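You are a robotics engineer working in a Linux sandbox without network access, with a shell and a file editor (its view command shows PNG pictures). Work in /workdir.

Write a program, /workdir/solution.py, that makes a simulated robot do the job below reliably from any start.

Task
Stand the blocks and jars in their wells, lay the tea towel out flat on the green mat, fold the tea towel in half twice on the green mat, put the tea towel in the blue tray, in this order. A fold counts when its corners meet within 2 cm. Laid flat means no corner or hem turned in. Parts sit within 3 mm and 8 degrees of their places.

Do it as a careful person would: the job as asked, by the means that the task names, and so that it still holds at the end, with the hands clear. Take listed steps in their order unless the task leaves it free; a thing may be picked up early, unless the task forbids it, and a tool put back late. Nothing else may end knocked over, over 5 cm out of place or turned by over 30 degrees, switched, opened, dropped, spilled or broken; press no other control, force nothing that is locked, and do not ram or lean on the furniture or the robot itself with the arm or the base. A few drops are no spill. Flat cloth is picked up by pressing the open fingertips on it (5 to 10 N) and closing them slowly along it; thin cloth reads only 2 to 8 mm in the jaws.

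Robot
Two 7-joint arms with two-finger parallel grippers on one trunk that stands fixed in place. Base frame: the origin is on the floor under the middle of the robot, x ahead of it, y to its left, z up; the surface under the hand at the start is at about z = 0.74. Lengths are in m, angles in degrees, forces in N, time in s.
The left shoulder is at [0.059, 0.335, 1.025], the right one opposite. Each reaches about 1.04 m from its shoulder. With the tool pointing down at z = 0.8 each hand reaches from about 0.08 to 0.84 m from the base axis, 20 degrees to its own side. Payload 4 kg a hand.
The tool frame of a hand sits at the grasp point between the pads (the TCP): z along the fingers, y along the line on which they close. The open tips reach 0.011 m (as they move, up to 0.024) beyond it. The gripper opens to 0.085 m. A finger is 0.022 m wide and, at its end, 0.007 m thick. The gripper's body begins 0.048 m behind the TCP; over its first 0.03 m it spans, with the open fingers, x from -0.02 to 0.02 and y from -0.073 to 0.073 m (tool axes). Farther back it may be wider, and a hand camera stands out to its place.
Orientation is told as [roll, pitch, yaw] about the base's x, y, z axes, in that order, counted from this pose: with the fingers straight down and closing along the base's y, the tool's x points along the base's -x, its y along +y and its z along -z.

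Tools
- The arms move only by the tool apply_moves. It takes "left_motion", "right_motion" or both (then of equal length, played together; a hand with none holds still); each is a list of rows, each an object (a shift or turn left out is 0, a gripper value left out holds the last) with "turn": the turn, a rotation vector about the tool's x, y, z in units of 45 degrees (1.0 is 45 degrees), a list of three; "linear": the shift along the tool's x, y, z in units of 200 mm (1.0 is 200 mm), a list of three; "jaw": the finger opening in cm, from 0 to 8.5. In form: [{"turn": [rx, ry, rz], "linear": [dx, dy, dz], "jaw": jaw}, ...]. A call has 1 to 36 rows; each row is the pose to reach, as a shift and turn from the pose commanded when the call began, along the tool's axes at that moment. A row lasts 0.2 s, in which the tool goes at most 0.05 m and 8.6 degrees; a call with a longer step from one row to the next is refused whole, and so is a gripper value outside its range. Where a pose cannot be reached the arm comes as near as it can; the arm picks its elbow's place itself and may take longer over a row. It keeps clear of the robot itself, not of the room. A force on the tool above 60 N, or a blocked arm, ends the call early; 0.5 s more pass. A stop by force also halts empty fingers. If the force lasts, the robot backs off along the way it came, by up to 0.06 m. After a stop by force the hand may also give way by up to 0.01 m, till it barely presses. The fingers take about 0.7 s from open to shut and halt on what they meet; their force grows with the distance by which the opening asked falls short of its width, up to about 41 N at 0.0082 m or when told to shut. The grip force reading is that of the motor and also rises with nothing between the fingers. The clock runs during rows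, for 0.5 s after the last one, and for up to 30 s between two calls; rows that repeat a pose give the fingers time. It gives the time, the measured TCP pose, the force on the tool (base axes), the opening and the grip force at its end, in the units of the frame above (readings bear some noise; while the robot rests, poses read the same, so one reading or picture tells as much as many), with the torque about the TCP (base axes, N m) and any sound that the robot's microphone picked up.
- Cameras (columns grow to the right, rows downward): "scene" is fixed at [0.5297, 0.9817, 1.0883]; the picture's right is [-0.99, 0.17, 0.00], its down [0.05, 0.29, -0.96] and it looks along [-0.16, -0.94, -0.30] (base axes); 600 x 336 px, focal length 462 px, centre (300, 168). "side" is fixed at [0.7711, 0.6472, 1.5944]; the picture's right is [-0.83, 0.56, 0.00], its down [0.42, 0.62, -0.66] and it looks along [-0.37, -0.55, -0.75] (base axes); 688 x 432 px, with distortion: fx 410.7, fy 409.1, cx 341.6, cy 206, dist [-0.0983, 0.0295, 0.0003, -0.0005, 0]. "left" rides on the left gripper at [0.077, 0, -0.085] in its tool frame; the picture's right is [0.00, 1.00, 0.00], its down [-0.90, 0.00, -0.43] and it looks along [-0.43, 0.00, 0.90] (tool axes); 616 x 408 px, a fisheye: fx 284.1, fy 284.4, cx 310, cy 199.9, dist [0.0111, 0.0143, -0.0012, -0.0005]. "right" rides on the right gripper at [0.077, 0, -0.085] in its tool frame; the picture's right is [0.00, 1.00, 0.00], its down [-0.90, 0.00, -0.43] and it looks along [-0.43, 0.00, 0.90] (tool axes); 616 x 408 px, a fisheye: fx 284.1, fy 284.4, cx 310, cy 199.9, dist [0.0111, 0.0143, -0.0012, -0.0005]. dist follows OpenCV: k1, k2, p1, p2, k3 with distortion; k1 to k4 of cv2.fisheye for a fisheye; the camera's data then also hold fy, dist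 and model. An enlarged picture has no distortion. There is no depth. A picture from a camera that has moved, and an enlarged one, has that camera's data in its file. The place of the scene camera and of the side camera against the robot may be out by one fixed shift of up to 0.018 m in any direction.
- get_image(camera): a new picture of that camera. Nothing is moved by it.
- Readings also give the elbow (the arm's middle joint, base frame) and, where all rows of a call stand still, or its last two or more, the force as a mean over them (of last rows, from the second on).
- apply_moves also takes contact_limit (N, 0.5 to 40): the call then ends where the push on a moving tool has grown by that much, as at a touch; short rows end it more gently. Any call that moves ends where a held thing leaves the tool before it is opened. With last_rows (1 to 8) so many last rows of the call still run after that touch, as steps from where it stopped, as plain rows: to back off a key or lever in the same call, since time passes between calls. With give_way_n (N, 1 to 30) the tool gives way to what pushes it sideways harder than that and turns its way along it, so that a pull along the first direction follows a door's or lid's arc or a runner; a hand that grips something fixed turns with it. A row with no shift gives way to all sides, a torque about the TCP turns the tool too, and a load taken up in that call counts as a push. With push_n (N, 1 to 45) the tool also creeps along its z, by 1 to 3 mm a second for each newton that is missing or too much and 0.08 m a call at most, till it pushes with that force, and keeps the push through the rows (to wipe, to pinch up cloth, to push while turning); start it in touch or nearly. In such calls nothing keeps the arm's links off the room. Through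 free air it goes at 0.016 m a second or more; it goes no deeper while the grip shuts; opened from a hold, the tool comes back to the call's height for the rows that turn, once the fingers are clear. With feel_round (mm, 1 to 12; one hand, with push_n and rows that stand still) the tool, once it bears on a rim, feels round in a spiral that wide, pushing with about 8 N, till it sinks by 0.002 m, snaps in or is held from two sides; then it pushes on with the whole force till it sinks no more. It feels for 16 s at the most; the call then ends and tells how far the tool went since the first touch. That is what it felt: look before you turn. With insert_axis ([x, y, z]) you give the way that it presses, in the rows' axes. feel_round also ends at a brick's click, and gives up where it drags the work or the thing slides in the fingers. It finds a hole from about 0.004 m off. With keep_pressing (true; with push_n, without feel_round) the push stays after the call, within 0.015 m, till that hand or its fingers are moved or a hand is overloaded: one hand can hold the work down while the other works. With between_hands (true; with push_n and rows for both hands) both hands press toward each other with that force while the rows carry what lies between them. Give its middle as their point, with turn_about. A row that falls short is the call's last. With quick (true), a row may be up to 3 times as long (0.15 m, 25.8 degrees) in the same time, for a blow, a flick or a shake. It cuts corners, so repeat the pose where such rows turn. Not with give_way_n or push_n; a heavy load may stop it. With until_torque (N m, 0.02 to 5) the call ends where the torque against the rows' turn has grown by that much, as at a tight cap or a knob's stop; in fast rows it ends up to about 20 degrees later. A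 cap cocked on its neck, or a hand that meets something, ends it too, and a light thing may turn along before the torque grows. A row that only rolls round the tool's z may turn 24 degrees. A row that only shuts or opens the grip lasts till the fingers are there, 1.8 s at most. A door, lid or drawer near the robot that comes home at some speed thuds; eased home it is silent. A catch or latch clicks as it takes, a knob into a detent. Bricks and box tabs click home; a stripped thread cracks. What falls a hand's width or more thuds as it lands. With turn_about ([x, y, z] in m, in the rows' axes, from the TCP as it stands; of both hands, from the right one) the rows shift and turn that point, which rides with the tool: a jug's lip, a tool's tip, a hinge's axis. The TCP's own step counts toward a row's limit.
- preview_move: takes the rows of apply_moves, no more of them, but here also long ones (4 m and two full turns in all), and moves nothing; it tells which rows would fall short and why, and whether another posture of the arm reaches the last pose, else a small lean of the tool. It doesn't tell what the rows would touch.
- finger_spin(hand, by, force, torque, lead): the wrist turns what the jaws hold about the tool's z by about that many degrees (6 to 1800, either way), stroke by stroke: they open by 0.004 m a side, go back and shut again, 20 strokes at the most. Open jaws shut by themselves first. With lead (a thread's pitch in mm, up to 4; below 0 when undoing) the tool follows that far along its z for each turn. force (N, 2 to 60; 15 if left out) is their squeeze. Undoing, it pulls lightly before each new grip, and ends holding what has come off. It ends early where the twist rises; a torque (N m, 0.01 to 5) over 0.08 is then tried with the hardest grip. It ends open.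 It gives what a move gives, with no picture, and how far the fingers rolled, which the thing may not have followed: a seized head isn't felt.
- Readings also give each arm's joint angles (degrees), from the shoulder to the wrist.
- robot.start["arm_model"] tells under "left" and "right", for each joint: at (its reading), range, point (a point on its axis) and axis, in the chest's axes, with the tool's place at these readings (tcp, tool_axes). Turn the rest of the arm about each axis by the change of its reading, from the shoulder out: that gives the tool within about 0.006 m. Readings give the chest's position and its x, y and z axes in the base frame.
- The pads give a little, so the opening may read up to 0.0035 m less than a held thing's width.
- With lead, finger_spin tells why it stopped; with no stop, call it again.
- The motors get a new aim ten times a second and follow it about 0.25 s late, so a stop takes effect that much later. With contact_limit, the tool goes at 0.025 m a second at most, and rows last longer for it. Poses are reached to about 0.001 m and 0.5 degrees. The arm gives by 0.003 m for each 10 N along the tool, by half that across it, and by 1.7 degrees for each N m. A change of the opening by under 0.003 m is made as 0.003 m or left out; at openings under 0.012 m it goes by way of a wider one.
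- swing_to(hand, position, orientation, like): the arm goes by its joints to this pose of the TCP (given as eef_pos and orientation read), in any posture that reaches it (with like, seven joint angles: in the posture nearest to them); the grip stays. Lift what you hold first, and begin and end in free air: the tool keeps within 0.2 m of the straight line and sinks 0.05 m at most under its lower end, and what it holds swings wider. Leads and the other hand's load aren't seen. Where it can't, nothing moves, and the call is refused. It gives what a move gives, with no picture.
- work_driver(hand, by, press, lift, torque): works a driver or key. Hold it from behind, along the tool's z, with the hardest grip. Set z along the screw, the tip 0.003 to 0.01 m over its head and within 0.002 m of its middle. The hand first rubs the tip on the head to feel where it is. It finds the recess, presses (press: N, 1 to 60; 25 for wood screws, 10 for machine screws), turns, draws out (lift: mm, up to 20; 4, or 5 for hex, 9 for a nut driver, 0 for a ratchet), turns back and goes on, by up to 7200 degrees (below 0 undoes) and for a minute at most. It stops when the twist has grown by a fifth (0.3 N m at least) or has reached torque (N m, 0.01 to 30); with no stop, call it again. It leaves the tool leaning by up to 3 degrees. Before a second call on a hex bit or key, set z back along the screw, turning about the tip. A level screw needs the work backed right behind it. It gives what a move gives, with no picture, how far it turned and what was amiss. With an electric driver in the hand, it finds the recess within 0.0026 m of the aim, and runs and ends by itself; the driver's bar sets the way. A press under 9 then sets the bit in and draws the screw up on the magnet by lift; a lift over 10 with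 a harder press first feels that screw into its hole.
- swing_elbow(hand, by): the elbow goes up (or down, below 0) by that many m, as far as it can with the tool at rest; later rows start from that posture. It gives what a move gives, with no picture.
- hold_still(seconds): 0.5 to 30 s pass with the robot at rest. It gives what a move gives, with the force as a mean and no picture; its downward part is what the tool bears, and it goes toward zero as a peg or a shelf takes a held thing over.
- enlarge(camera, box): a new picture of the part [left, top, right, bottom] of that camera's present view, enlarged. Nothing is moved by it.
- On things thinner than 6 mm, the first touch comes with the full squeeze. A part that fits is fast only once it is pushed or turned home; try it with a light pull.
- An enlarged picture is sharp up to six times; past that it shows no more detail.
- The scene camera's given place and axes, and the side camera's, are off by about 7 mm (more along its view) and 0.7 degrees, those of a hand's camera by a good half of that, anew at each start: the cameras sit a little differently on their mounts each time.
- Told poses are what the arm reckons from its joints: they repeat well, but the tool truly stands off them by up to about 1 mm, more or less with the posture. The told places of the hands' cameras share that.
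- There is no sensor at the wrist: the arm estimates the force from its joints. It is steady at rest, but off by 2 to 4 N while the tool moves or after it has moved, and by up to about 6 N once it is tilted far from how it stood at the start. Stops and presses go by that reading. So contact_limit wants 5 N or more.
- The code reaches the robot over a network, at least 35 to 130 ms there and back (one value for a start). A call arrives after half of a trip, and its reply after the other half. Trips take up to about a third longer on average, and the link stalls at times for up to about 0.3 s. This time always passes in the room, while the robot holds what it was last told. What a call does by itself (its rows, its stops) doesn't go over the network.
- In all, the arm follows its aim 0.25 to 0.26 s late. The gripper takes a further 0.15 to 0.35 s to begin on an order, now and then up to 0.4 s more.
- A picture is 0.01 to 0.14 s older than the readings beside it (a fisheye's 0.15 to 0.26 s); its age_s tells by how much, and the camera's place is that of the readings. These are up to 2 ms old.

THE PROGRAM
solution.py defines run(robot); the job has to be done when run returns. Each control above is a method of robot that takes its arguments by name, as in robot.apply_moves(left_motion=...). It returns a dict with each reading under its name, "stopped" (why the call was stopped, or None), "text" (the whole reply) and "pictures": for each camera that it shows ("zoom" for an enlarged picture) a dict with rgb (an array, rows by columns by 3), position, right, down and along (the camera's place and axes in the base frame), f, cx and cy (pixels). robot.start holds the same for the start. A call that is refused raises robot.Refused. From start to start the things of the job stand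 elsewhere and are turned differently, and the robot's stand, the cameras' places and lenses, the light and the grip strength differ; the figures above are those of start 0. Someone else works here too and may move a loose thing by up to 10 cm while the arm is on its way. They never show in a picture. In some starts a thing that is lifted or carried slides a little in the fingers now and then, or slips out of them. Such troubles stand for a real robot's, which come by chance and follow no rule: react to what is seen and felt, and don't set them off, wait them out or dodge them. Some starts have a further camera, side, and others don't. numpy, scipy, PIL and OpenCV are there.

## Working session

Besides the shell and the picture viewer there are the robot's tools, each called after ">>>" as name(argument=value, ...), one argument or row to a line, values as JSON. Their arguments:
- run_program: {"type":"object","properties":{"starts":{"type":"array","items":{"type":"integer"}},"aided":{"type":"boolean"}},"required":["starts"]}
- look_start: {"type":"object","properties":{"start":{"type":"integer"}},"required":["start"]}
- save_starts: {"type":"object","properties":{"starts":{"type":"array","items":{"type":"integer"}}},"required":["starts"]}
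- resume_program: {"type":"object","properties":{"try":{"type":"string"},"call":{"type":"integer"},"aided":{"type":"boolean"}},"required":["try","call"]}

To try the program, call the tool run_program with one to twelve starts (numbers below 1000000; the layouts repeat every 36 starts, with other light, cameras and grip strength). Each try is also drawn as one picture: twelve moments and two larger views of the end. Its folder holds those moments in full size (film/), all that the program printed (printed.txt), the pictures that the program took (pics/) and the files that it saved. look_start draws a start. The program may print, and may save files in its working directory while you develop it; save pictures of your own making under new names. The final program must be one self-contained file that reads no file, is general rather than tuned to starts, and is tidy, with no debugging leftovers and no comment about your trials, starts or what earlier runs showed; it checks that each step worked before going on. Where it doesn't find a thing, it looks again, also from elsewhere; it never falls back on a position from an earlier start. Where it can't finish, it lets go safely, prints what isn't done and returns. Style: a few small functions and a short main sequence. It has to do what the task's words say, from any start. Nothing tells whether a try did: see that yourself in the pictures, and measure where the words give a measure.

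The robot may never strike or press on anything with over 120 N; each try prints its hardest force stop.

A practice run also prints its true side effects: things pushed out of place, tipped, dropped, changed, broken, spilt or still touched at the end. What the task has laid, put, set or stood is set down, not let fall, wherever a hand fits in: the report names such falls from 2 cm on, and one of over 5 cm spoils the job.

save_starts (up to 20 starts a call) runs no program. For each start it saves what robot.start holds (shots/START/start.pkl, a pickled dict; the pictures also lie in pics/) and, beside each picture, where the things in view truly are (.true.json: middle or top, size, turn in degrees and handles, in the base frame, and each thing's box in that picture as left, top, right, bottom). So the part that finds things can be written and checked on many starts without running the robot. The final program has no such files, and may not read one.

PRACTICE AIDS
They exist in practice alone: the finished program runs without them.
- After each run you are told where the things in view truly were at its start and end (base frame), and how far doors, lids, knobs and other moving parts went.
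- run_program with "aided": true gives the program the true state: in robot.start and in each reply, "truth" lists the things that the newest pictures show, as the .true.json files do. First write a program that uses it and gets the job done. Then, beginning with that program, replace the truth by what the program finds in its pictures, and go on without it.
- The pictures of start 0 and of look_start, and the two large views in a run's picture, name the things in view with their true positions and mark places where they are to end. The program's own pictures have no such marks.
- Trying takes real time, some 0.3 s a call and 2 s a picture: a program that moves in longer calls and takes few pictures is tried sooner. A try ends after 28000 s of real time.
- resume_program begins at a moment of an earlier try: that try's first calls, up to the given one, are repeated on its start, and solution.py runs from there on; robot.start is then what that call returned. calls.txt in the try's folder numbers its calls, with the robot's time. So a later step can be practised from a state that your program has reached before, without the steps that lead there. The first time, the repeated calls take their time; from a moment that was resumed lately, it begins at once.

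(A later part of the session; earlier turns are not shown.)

```bash
cd /workdir; cat src/towel.py
```

```text
# ---------------------------------------------------------------- seeing the towel

TOWEL_LONG, TOWEL_SHORT = 0.456, 0.316
ONCE_FOLDED, TWICE_FOLDED = (TOWEL_LONG / 2, TOWEL_SHORT), (TOWEL_LONG / 2, TOWEL_SHORT / 2)
STRIPE_INSET = 0.019
TRAY_SIZE, TRAY_FLOOR, TRAY_TOP = np.array([0.215, 0.28]), 0.744, 0.77
PRINT_PITCH = np.array([0.0845, 0.088])


@dataclass
class Tip:
    """A point of the towel's outline. At a true corner `hem` runs along the striped hem and `side` down the other."""
    place: np.ndarray
    hem: np.ndarray
    side: np.ndarray
    likeness: float

    @property
    def is_corner(self):
        return self.likeness > 0.75


@dataclass
class Hem:
    """A long hem of the spread towel: its left and right ends, and by how much cloth is missing at its worst spot."""
    ends: tuple
    fault: float

    @property
    def middle(self):
        return (self.ends[0].place + self.ends[1].place) / 2

    @property
    def length(self):
        return np.linalg.norm(self.ends[0].place - self.ends[1].place)

    @property
    def outward(self):
        return -unit(self.ends[0].side + self.ends[1].side)


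def cloth_colours(rgb, view):
    """Which of a view's colours are the towel's orange, and which its pale ground; glare on the table is paler too."""
    red, blue = tints(rgb)
    glare = rgb[..., 1] > 250 * view.gain[1]
    return (red > 0.75) & (blue < -0.1), (red > 0.22) & (blue > 0.06 * glare) & (rgb[..., 1] > 10)


class Towel:
    """The towel as seen from above."""

    def __init__(self, view, mat, spot, z=TABLE_Z + 0.002):
        self.top = top = TopView(view, spot + 0.06 * mat.ahead, (0.68, 0.80), z)
        rgb, local = cv2.GaussianBlur(top.rgb, (0, 0), 0.8), mat.local(top.xy)
        on_table = top.clear & (local[..., 0] > -MAT_SIZE[0] / 2 - 0.02) & (local[..., 1] < MAT_SIZE[1] / 2 + 0.008)
        self.orange, pale = (colour & on_table for colour in cloth_colours(rgb, view))
        self.mask = ndimage.binary_fill_holes(largest(opened(~opened(~(pale | self.orange), 5), 5)))
        self.area = self.mask.sum() * 1e-6
        if self.area < 0.006:
            raise Trouble("the towel is not in view")
        self.orange &= self.mask
        self.dark = self.mask & (rgb[..., 1] < 0.5 * np.median(rgb[self.mask, 1]))
        self.rim = top.place(outline(self.mask))
        self.middle = top.xy[self.mask].mean(0)
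        self.is_cut_off = ndimage.binary_dilation(self.mask, iterations=6)[~top.clear].any()
        self.motifs = self.find_motifs()
        self.tips = list(self.find_tips(22, 125))
        self.tips += [tip for tip in self.find_tips(50, 120)
                      if all(np.linalg.norm(tip.place - other.place) > 0.035 for other in self.tips)]
        self.corners = [tip for tip in self.tips if tip.is_corner]

    def find_tips(self, arm, widest):
        """The points at which the outline, taken `arm` millimetres to either side, makes an angle under `widest`."""
        run = np.concatenate([[0], np.cumsum(np.linalg.norm(np.diff(self.rim, axis=0), axis=1))])
        rim = np.column_stack([np.interp(np.arange(0, run[-1], 0.001), run, self.rim[:, k]) for k in (0, 1)])
        rim = ndimage.gaussian_filter1d(rim, 1.0, axis=0, mode="wrap")
        on, back = (np.roll(rim, -steps, axis=0) - rim for steps in (arm, -arm))
        angle = np.degrees(np.arctan2(on[:, 1] * back[:, 0] - on[:, 0] * back[:, 1], (on * back).sum(1))) % 360
        for i in np.flatnonzero((angle == ndimage.minimum_filter1d(angle, 35, mode="wrap")) & (angle < widest)):
            sides = [unit(rim[(i + (arm + 8) * way) % len(rim)] - rim[(i + (arm - 16) * way) % len(rim)]) for way in (1, -1)]
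            options = [Tip(rim[i], hem, side, self.corner_likeness(rim[i], hem, side))
                       for hem, side in (sides, sides[::-1])]
            yield max(options, key=lambda tip: tip.likeness)

    def corner_likeness(self, place, hem, side):
        """Near 1 for a right angle with the stripe along `hem`; more if the print is in its place, less if too near."""
        def orange(along, inward):
            return self.top.read(self.orange, place + along[:, None, None] * hem + inward[:, None] * side)
        along = np.linspace(0.005, 0.035, 11)
        stripe = orange(along, STRIPE_INSET + np.linspace(-0.004, 0.004, 9)).max(1).mean()
        stray = orange(along, np.array([0.006, 0.033])).mean()
        pumpkin = orange(np.linspace(0.05, 0.075, 6), np.linspace(0.06, 0.085, 6)).mean()
        too_near = orange(np.linspace(0.004, 0.026, 6), np.linspace(0.055, 0.085, 6)).mean()
        return stripe - stray - 2 * max(abs(hem @ side) - 0.25, 0) + 0.3 * min(pumpkin, 0.5) - min(3 * too_near, 0.5)

    def find_motifs(self):
        """The middles of the printed pumpkins and bats."""
        labels, _ = ndimage.label(ndimage.binary_fill_holes(self.orange | self.dark))
        spots = [self.top.xy[box][labels[box] == i + 1] for i, box in enumerate(ndimage.find_objects(labels))]
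        return np.array([spot.mean(0) for spot in spots if len(spot) > 120 and np.ptp(spot, axis=0).max() < 0.05
                         and np.linalg.eigvalsh(np.cov(spot.T))[0] > 0.0026 ** 2]).reshape(-1, 2)

    def frame(self):
        """The middle of the smallest rectangle round the towel and the direction of its side nearest to y."""
        middle, _, angle = cv2.minAreaRect(np.float32(self.rim * 1000))
        return np.array(middle) / 1000, direction(wrap(angle, 90) + 90)

    def edge(self, start, way):
        """Where the cloth ends, going from a point on it."""
        line = start + np.arange(0, 0.5, 0.0005)[:, None] * way
        return line[np.argmax(self.top.read(self.mask, line) < 0.5)]

    def stripe_along(self, corner, end):
        """The share of the way from a corner to the other end of its hem on which the stripe shows."""
        inward = left_of(unit(end - corner.place))
        inward *= np.sign(inward @ corner.side)
        band = np.linspace(corner.place, end, 40)[:, None] + np.linspace(-0.02, 0.05, 36)[:, None] * inward
        return self.top.read(self.orange, band).max(1).mean()

    def long_hem(self, tips):
        """The two ends of a striped hem that lies on top, one of them a true corner; None if there is none."""
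        found = []
        for corner, tip in product(tips, repeat=2):
            length, way = np.linalg.norm(tip.place - corner.place), unit(tip.place - corner.place)
            if corner.is_corner and 0.34 < length < TOWEL_LONG + 0.03 and way @ corner.hem > 0.88:
                inward = left_of(way) * np.sign(left_of(way) @ corner.side)
                if not (tip.is_corner and tip.hem @ way < -0.8 and tip.side @ inward > 0):
                    tip = Tip(tip.place, -way, inward, 0.0)
                stripe = self.stripe_along(corner, tip.place)
                if stripe > 0.75 and (tip.is_corner or length > 0.38):
                    found.append((stripe + 0.5 * tip.is_corner + 3 * min(length, 0.45), corner, tip))
        return max(found, key=lambda entry: entry[0])[1:] if found else None

    def ear(self, held, outward):
        """On the towel laid double along its diagonal, the corner whose long hem runs on top to the held one."""
        tips = [tip for tip in self.tips if 0.3 < np.linalg.norm(held - tip.place) < 0.48 and (tip.place - held) @ outward > 0.06
                and tip.likeness > 0.5 and tip.hem @ unit(held - tip.place) > 0.8
                and self.stripe_along(tip, tip.place + 0.75 * (held - tip.place)) > 0.7]
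        return max(tips, key=lambda tip: tip.likeness, default=None)

    def is_folded_to(self, size):
        """Whether the outline is a full rectangle of about that size, so that no layer sticks out or is turned in."""
        box = cv2.minAreaRect(np.float32(self.rim * 1000))
        excess = np.sort(box[1]) / 1000 - np.sort(size)
        gaps = [np.linalg.norm(self.rim - corner, axis=1).min() for corner in cv2.boxPoints(box) / 1000]
        log('shape', excess * 1000, np.array(gaps).round(3) * 1000, self.area / np.prod(size))
        return (excess < VAR["ex"]).all() and (excess > -0.02).all() and max(gaps) < 0.025

    def spread_hems(self):
        """The near and the far hem, judged by where the print says they should be; none unless all the print shows."""
        if len(self.motifs) != 15:
            return []
        lengthwise = self.frame()[1]
        columns = self.motifs[np.argsort(self.motifs @ lengthwise)].reshape(5, 3, 2)
        seen = np.concatenate([column[np.argsort(-column @ left_of(lengthwise))] for column in columns])
        own = np.array(list(product(range(-2, 3), range(-1, 2)))) * PRINT_PITCH
        steps = [np.linalg.norm(np.diff(seen.reshape(5, 3, 2), axis=k), axis=2) - PRINT_PITCH[k] for k in (0, 1)]
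        in_order = max(np.abs(step).max() for step in steps) < 0.02
        return [self.hem_by_print(own, seen, row) for row in (-1, 1)] if in_order else []

    def hem_by_print(self, own, seen, row):
        def edge_point(spot):
            """Where a spot of the towel's edge should lie, going by the motifs near it, and the towel's axes there."""
            weights = np.exp(-np.linalg.norm(own - spot, axis=1, keepdims=True) / 0.06)
            fit = np.linalg.lstsq(weights * np.insert(own - spot, 2, 1, axis=1), weights * seen)[0]
            nearest = np.argmin(np.linalg.norm(own - spot, axis=1))
            axes = np.array([unit(fit[0]), unit(fit[1])])
            return seen[nearest] + (spot - own[nearest]) @ axes, axes

        def missing(point):
            return np.linalg.norm(self.rim - point, axis=1).min() * (self.top.read(self.mask, point[None])[0] < 0.5)

        half = np.array([TOWEL_LONG, row * TOWEL_SHORT]) / 2
        spots = [half * (share, 1) for share in np.linspace(-1, 1, 11)] + [half * (end, share) for end in (1, -1) for share in (0, 0.5)]
        ends = []
        for end in (1, -1):
            corner, axes = edge_point(half * (end, 1))
            inward = -end * axes[0], -row * axes[1]
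            ends.append(Tip(self.rim[np.argmin(np.linalg.norm(self.rim - corner + 0.02 * sum(inward), axis=1))], *inward, 1.0))
        return Hem(tuple(ends), max(missing(edge_point(spot)[0]) for spot in spots))


def tray_in(views, spot):
    """The tray, if the views show its far rim from end to end."""
    points = []
    for view in views:
        top = TopView(view, spot, (0.7, 0.7), TRAY_TOP)
        red, blue = tints(cv2.GaussianBlur(top.rgb, (0, 0), 1.0))
        points += list(top.xy[largest(opened((blue > 0.27) & (red < 0.25) & (top.rgb[..., 2] > 50), 5))])
    if len(points) < 3000:
        return None
    square = Frame(np.zeros(2), wrap(cv2.minAreaRect(np.float32(points) * 1000)[2], 90))
    ahead, left = square.local(np.array(points)).T
    tray = Frame(square.place(ahead.max() - TRAY_SIZE[0] / 2, (left.min() + left.max()) / 2), square.turn)
    log('TRAY', tray.middle, tray.turn, np.ptp(ahead), np.ptp(left))
    return tray if abs(np.ptp(left) - TRAY_SIZE[1]) < 0.02 else None


# ---------------------------------------------------------------- handling the towel

TOUCH_Z = 0.762
PINCH, DEEP_PINCH = 0.048, 0.056
EDGE_INSET, EDGE_GAP = 0.018, 0.005
OPENING = (0.15, 0.3, 0.55, 0.8, 1, 1)
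ARC = ((0.155, 0.09), (0.11, 0.11), (0.065, 0.095), (0.022, 0.052), (0.009, 0.035), (0, 0.015))


@dataclass
class Pinch:
    """Fingers set down `width` apart about `middle`; while they close along `way` the hand shifts and tilts."""
    middle: np.ndarray
    way: np.ndarray
    yaw: float = -180.0
    shift: np.ndarray = field(default_factory=lambda: np.zeros(2))
    width: float = PINCH
    hem: np.ndarray = None
    lean: np.ndarray = field(default_factory=lambda: np.zeros(2))
    tilt: float = 0.0
    level: float = TABLE_Z


def edge_pinch(edge, inward, yaw, width):
    """One finger pins the layers while the other, set on the mat beside their edge, pushes them all up against it."""
    return Pinch(edge + (width / 2 - EDGE_GAP) * inward, inward, yaw, inward * width / 2, width, lean=2.3 * inward, tilt=2.0)


def pinches_on_far_edge(towel):
    middle, line = towel.frame()
    outward = -left_of(line)
    ends = {hand: towel.edge(towel.edge(middle, outward) - 0.03 * outward, SIDE[hand] * line) for hand in HANDS}
    return {hand: edge_pinch(towel.edge(ends[hand] - EDGE_INSET * SIDE[hand] * line, outward), -outward, yaw, PINCH)
            for hand, yaw in zip(HANDS, (-90, -270))}


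def corner_pinch(tip):
    """One finger pins the hem while the other sweeps the corner up against it."""
    middle = tip.place + (PINCH / 2 + 0.006) * tip.hem + 0.011 * tip.side
    return Pinch(middle, tip.hem, shift=tip.hem * PINCH / 2, hem=tip.hem)


def tip_pinch(place, inward):
    return Pinch(place + (PINCH / 2 + 0.006) * inward, inward, hem=inward)


class TowelWork:
    def __init__(self, arms, eyes, mat):
        self.arms, self.eyes, self.mat = arms, eyes, mat
        self.tray = self.find_tray()
        self.bed = Frame(mat.place(0, np.clip(self.tray_edge + 0.015 + TOWEL_LONG / 2, 0, 0.036)), mat.turn)
        self.square = {}

    @property
    def tray_edge(self):
        """How far to the left of the mat's middle the tray reaches."""
        return max(self.mat.local(self.tray.place(end * TRAY_SIZE[0] / 2, TRAY_SIZE[1] / 2))[1] for end in (1, -1))

    def find_tray(self):
        park(self.arms, "left")
        for ahead, left in ((-0.06, -0.40), (-0.06, -0.52), (-0.06, -0.28), (0.08, -0.40), (-0.18, -0.40)):
            spot = self.mat.place(ahead, left)
            tray = tray_in([self.eyes["right"].look(at(spot, TRAY_TOP), -180, 0.38, 40)], spot)
            if tray:
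                return tray
        raise Trouble("the blue tray was not found")

    def gap_to_tray(self, place):
        return (np.abs(self.tray.local(place)) - TRAY_SIZE / 2).max()

    def look(self, hand, spot, z=TABLE_Z + 0.002):
        towel = Towel(self.eyes[hand].look(at(spot, TABLE_Z), self.mat.turn - 180, 0.40, 38, 11), self.mat, spot, z)
        dbg_towel(self, towel)
        return towel

    def survey(self):
        """Sees the whole towel, wherever on the table it lies."""
        for spot in (self.mat.middle, self.tray.middle, self.mat.place(0.25), self.mat.place(0, 0.15)):
            hand = "right" if spot is self.tray.middle else "left"
            park(self.arms, OTHER[hand])
            try:
                towel = self.look(hand, spot)
                return self.look(hand, towel.middle) if towel.is_cut_off else towel
            except Trouble:
                continue
        raise Trouble("the towel was not found")

    def touch_pose(self, hand, pinch):
        """The pose in which the fingertips just meet the cloth, clear of the tray's rim."""
        yaw = easy_yaw(hand, pinch.middle, heading(pinch.way) + 90, near=pinch.yaw)
        gap = min(self.gap_to_tray(pinch.middle + end * (pinch.width / 2 + 0.008) * pinch.way) for end in (1, -1))
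        middle = pinch.middle + self.tray.left * max(0.012 - gap, 0) * (self.gap_to_tray(pinch.middle) > 0)
< truncated lines 293-391 >
...s.pose(OTHER[hand]).pos[:2])[0], SIDE[hand] * 0.08))
        tail = towel.rim[np.argmax(SIDE[hand] * towel.rim @ self.mat.left)]
        if SIDE[hand] * self.bed.local(tail)[1] < -0.08:
            raise Trouble("the towel does not hang out")
        tips = [tip for tip in towel.corners if np.linalg.norm(tip.place - tail) < 0.03]
        if tips and -SIDE[hand] * tips[0].hem @ self.mat.left > 0.3:
            self.pinch({hand: corner_pinch(tips[0])})
        else:
            nearby = towel.mask & (np.linalg.norm(towel.top.xy - tail, axis=2) < 0.06)
            self.pinch({hand: tip_pinch(tail, unit(towel.top.xy[nearby].mean(0) - tail))})
        self.rise(0.12, [hand])

    def holds_on(self, towel, tips):
        """For each tip within reach, the best first: the hand, its pinch and the side of the hem that the cloth is on."""
        holds = []
        for tip in [*tips, Tip(towel.middle, self.mat.left, self.mat.left, 0.0)]:
            if tip.is_corner:
                hand = "left" if tip.hem @ self.mat.left < 0 else "right"
                side = np.sign(left_of(tip.hem) @ tip.side) * SIDE[hand]
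                holds.append((9 + tip.likeness + 0.1 * side, hand, corner_pinch(tip), side, True))
            hand = "left" if self.bed.local(tip.place)[1] > 0 else "right"
            merit = np.linalg.norm(tip.place - towel.middle) + 0.05 * tip.likeness
            holds.append((merit, hand, tip_pinch(tip.place, unit(tip.hem + tip.side)), -1, False))
        return [hold for _, *hold in sorted(holds, key=lambda hold: (not self.can_reach({hold[1]: hold[2]}), -hold[0]))]

    def pull_out(self, hand, pinch, side, is_corner):
        """Draws the towel out between a tip and the end that hangs lowest from it, and lays it down so.

        From a corner that is the diagonal, and if the corner's long hem comes to lie on top, that is taken next."""
        way = side * self.mat.ahead
        park(self.arms, OTHER[hand])
        self.pinch({hand: pinch})
        self.trail(hand, 0.51 if is_corner else 0.45)
        self.take_tail(OTHER[hand])
        end = self.bed.place(max(0.2, 0.7 - self.mat.middle[0]) if side > 0 else -0.14)
        self.drape(end, way, self.mat.left, 0.25, 0.36, 0.36 if is_corner else 0.28)
        self.release([OTHER[hand]])
        spot = end - 0.16 * way - SIDE[hand] * 0.05 * self.mat.left
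        ear = self.look(OTHER[hand], spot).ear(self.arms.pose(hand).pos[:2], -way) if is_corner else None
        if ear:
            self.pinch({OTHER[hand]: corner_pinch(ear)})
            self.lay_out(-way)
        else:
            self.release([hand])

    def lay_out(self, way):
        """Lays the towel on the mat by the long hem that the hands hold, that hem leading along `way`."""
        self.rise(0.08)
        away = way @ self.mat.ahead > 0
        end = self.bed.middle + way * (TOWEL_SHORT / 2 + (0.012 if away else -0.008))
        room = end[0] - 0.21 if away else 0.86 - end[0]
        end = end + way * max(0.41 - room, 0)
        self.drape(end, way, self.mat.left, 0.335, np.clip(room, 0.41, 0.46), 0.29)
        wipe = [(0, 0), (0, 0), (0.5, 0), (1, 0), *((1, shift) for shift in np.linspace(0, 0.03, 6))]
        self.arms.play({hand: [self.arms.pose(hand).moved(at(SIDE[hand] * self.mat.left * shift, 0), jaw=PINCH * share)
                               for share, shift in wipe] for hand in HANDS}, push_n=4)
        self.rise(0.06)

    def lay_by_hem(self, left, right):
        self.pinch({"left": corner_pinch(left), "right": corner_pinch(right)})
        self.lay_out(self.mat.ahead * np.sign(left_of(left.place - right.place) @ (left.side + right.side)))

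    def shifts_for(self, hem):
        """How both ends of a hem have to go, sideways and outward, to lie taut in their places on the mat."""
        way = self.mat.ahead * np.sign(hem.outward @ self.mat.ahead)
        goal = self.bed.middle + way * max(TOWEL_SHORT / 2 - 0.003, *((tip.place - self.bed.middle) @ way + 0.003 for tip in hem.ends))
        return [goal + SIDE[hand] * self.mat.left * (TOWEL_LONG / 2 + 0.003) - tip.place for hand, tip in zip(HANDS, hem.ends)]

    def slide(self, hem):
        """Presses on both ends of a hem and draws it taut and to its place; the rest of the towel follows."""
        self.touch_down({hand: Pinch(tip.place + 0.034 * tip.hem + 0.014 * tip.side, tip.hem, width=0.04)
                         for hand, tip in zip(HANDS, hem.ends)})
        shifts = self.shifts_for(hem)
        rows = min(2 + int(max(map(np.linalg.norm, shifts)) / 0.006), 30)
        self.arms.play({hand: [self.arms.pose(hand).moved(at(shift * share, 0)) for share in (0, 0, *np.linspace(0, 1, rows))]
                        for hand, shift in zip(HANDS, shifts)}, push_n=5)
        self.rise(0.06)

    def is_on_bed(self, hem):
        return hem.length > TOWEL_LONG - 0.01 and all(
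            (np.abs(self.mat.local(tip.place)) < MAT_SIZE / 2 - 0.002).all() and abs(self.bed.local(tip.place)[1]) < TOWEL_LONG / 2 + 0.014
            for tip in hem.ends)

    def flatten_step(self, towel, history):
        """Does what the towel needs next to lie flat on the mat, and names that; None if it lies so."""
        def count(step, since):
            return list(takewhile(lambda done: done not in since, reversed(history))).count(step)

        hems, slides = sorted(towel.spread_hems(), key=lambda hem: hem.fault), count("slide", since=("lay", "pull"))
        fault, mishaps = hems[1].fault if hems else np.inf, count("mishap", since=("slide", "lay", "pull"))
        if fault < (0.009 if slides < 3 else 0.012) and all(map(self.is_on_bed, hems)):
            return None
        if slides + mishaps < (5 if fault < 0.012 else 3 if fault < 0.017 else 2 if fault < 0.03 else 0):
            self.slide(max(hems, key=lambda hem: hem.fault + max(map(np.linalg.norm, self.shifts_for(hem)))))
            return "slide"
        tips = [tip for tip in towel.tips if self.gap_to_tray(tip.place) > -0.005 and self.mat.local(tip.place)[0] > -0.202]
        ends = hems[0].ends if hems and hems[0].fault < 0.02 else towel.long_hem(tips) or ()
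        ends = sorted(ends, key=lambda tip: -tip.place @ self.mat.left)
        if (ends and towel.area > 0.06 and count("lay", since=("pull",)) < 3 and mishaps < 2
                and self.can_reach(dict(zip(HANDS, map(corner_pinch, ends))))):
            self.lay_by_hem(*ends)
            return "lay"
        holds = self.holds_on(towel, tips)
        self.pull_out(*holds[mishaps // 2 % len(holds)])
        return "pull"

    def flatten(self):
        history = []
        while len(history) < VAR['steps']:
            towel = self.survey()
            try:
                history.append(self.flatten_step(towel, history))
            except Trouble as trouble:
                print(f"Trying again: {trouble}.")
                log('TROUBLE', trouble)
                history.append("mishap")
                self.put_down()
            log('==', history[-1])
            if history[-1] is None:
                return towel
        raise Trouble("the towel does not lie flat")

    def put_down(self):
        """After a mishap, lowers onto the mat whatever cloth the hands still hold, and lets go."""
        poses = {hand: self.arms.pose(hand) for hand in HANDS if 0.0009 < self.arms.width(hand) < 0.015}
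        for hand in HANDS:
            if hand not in poses:
                self.arms.set_jaws({hand: 0.035})
                park(self.arms, hand)
        middle = np.mean([pose.pos for pose in poses.values()] or [np.zeros(3)], axis=0)
        if middle[2] > TOUCH_Z + 0.03:
            path = at(self.bed.place(-0.04), max(middle[2], 0.95)), at(self.bed.place(0.08), TOUCH_Z + 0.015)
            self.arms.move({hand: [reachable(hand, Pose(point + at(pose.pos - middle, 0), pose.yaw)) for point in path]
                            for hand, pose in poses.items()}, step=0.025)
        if poses:
            self.release(poses)

    def check_fold(self, size):
        towel = self.survey()
        dbg_rel(self, 'checked')
        if not towel.is_folded_to(size):
            raise Trouble("the corners of a fold do not meet")
        return towel

    def fold_across(self, towel):
        """Pinches both long hems at their middles, lifts the towel so that it hangs double and lays it down."""
        middle, lengthwise = towel.frame()
        column = towel.motifs[np.argsort(np.abs((towel.motifs - middle) @ lengthwise))[:3]]
        near, centre, far = column[np.argsort(column @ self.mat.ahead)]
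        way, across, pinches = -self.mat.left, unit(far - near), {}
        # On a far mat both hands lean alike, which keeps the near one clear of the far one's arm.
        lean = across * np.degrees(np.arcsin(max(middle[0] - 0.46, 0) / HAND_LENGTH))
        for hand, motif in (("left", far), ("right", near)):
            outward = unit(motif - centre)
            pinches[hand] = Pinch(towel.edge(motif, outward) - 0.015 * outward - VAR['bias'] * way, left_of(across), lean=lean)
        self.pinch(pinches)
        self.rise(0.25)
        crease = max(-TOWEL_LONG / 4 - self.mat.middle[1], 0.02 - MAT_SIZE[1] / 2, self.tray_edge + 0.045)
        self.drape(self.mat.place(np.clip(0.48 - self.mat.middle[0], -0.015, 0.02), crease), way, self.mat.ahead, 0.215, 0.30, lean=lean)
        self.release()
        return self.check_fold(ONCE_FOLDED)

    def shift(self, by):
        self.arms.go({hand: reachable(hand, self.arms.pose(hand).moved(by)) for hand in HANDS}, step=0.012)

    def is_left_behind(self, hand, outward):
        """Whether cloth still lies on the mat where the fingers have just peeled an edge up."""
        below = self.arms.pose(hand).pos[:2]
        spots = [at(below + out * outward + SIDE[hand] * aside * self.mat.left, TABLE_Z)
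                 for out, aside in product(np.linspace(0.038, 0.056, 7), np.linspace(-0.026, 0.004, 11))]
        view = self.eyes[hand].picture(spots[0], 20)
        pixels = view.project(np.array(spots))
        colours = sample(cv2.GaussianBlur(view.rgb, (0, 0), 1.5), pixels[sample(view.clear, pixels) > 0.5])
        dbg_spots(self, view, pixels)
        log('behind', hand, len(colours), np.any(cloth_colours(colours, view), axis=0).sum(), self.arms.width(hand))
        return np.any(cloth_colours(colours, view), axis=0).sum() > 0.3 * max(len(colours), 10)

    def lay_edge(self, outward):
        """Lets the gathered edge spring open, pins it with one finger of each hand and sweeps the other over it."""
        poses = {hand: self.arms.pose(hand) for hand in HANDS}
        dbg_x(self, 'down')
        self.arms.play({hand: [pose.moved(at(outward * 0.008 * share ** 2, 0), jaw=0.08 * share) for share in OPENING]
                        for hand, pose in poses.items()})
        self.rise(0.045)
        dbg_x(self, 'off')
        strokes = {hand: Pinch(pose.pos[:2] + 0.007 * outward, outward, pose.yaw, -0.007 * outward, 0.014,
                               lean=2 * outward, level=TABLE_Z + 0.008) for hand, pose in poses.items()}
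        self.touch_down(strokes)
        self.work_fingers(strokes, (1, 1, 1, *np.linspace(1, 3.8, 11)), 7)
        self.rise(0.06)
        dbg_x(self, 'ironed')

    def lift_far_edge(self, towel):
        """Peels up both layers of the far edge, and tries again if one stays behind; gives the towel as it lay."""
        for _ in range(3):
            pinches = pinches_on_far_edge(towel)
            outward = -pinches["right"].way
            self.pinch(pinches, 13)
            dbg_x(self, 'pinched', 0.06)
            self.shift(at(-0.035 * outward, 0.05))
            if not any([self.is_left_behind(hand, outward) for hand in HANDS]):
                return towel
            dbg_x(self, 'missed')
            self.shift(at(0.04 * outward, -0.042))
            self.lay_edge(outward)
            towel = self.check_fold(ONCE_FOLDED)
        raise Trouble("the layers of the towel could not be picked up together")

    def fold_again(self, towel):
        """Takes the far edge of the once folded towel over in an arc and lays it on the near edge."""
        towel = self.lift_far_edge(towel)
        line, paths = towel.frame()[1], {}
        outward = left_of(line)
        for hand in HANDS:
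            pose = self.arms.pose(hand)
            # The upper layers creep toward the closed end when the towel is drawn along, so they start a little ahead.
            end = towel.edge(pose.pos[:2], outward) - (PINCH + 0.003) * outward + 0.004 * line
            lean = pose.lean - (pose.lean @ outward) * outward
            paths[hand] = [reachable(hand, Pose(at(end - back * outward, TOUCH_Z + height), pose.yaw, lean)) for back, height in ARC]
        self.arms.go(paths, step=0.015)
        self.check_hold(HANDS)
        self.lay_edge(outward)
        return self.check_fold(TWICE_FOLDED)

    def into_tray(self, towel):
        """Draws the folded towel by its closed end low over the rim into the tray; the corners trail untouched."""
        park(self.arms, "left")
        middle, line = towel.frame()
        self.pinch({"right": edge_pinch(towel.edge(middle + 0.012 * left_of(line), -line), line, -180, DEEP_PINCH)}, 15)
        dbg_x(self, 'T pinched')
        self.rise(0.05, ["right"])
        here = self.arms.pose("right")
        yaw = here.yaw + wrap(heading(self.tray.left) - heading(line))
        stations = ((self.tray.local(here.pos[:2])[1] - 0.04, 0.075), (0.135, 0.075), (0.10, 0.055), (0.07, 0.025), (-0.066, 0.012))
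        self.arms.go({"right": [reachable("right", Pose(at(self.tray.place(0, left), TOUCH_Z + height), yaw))
                                for left, height in stations]}, step=0.012)
        self.check_hold(["right"])
        self.arms.play({"right": [self.arms.pose("right").moved(at(-0.004 * share ** 2 * self.tray.left, 0), jaw=0.07 * share)
                                  for share in OPENING]})
        self.rise(0.06, ["right"])
        dbg_x(self, 'T off')
        self.tray = self.find_tray()
        towel = self.look("right", self.tray.middle, TRAY_FLOOR + 0.008)
        if max(map(self.gap_to_tray, towel.rim)) > 0 or not towel.is_folded_to(TWICE_FOLDED):
            raise Trouble("the towel does not lie folded in the tray")

    def finish(self):
        """Flattens, folds and puts away the towel, and begins again from flat if a later step goes wrong."""
        for attempts_left in range(VAR['tries'])[::-1]:
            try:
                towel = self.flatten()
                log('== FLAT')
                towel = self.fold_across(towel)
                log('== FOLD1')
                towel = self.fold_again(towel)
                log('== FOLD2')
                self.tray = self.find_tray()
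                return self.into_tray(towel)
            except Trouble as trouble:
                log('TROUBLE', trouble)
                self.put_down()
                if not attempts_left:
                    raise
                print(f"Trying again: {trouble}.")
```

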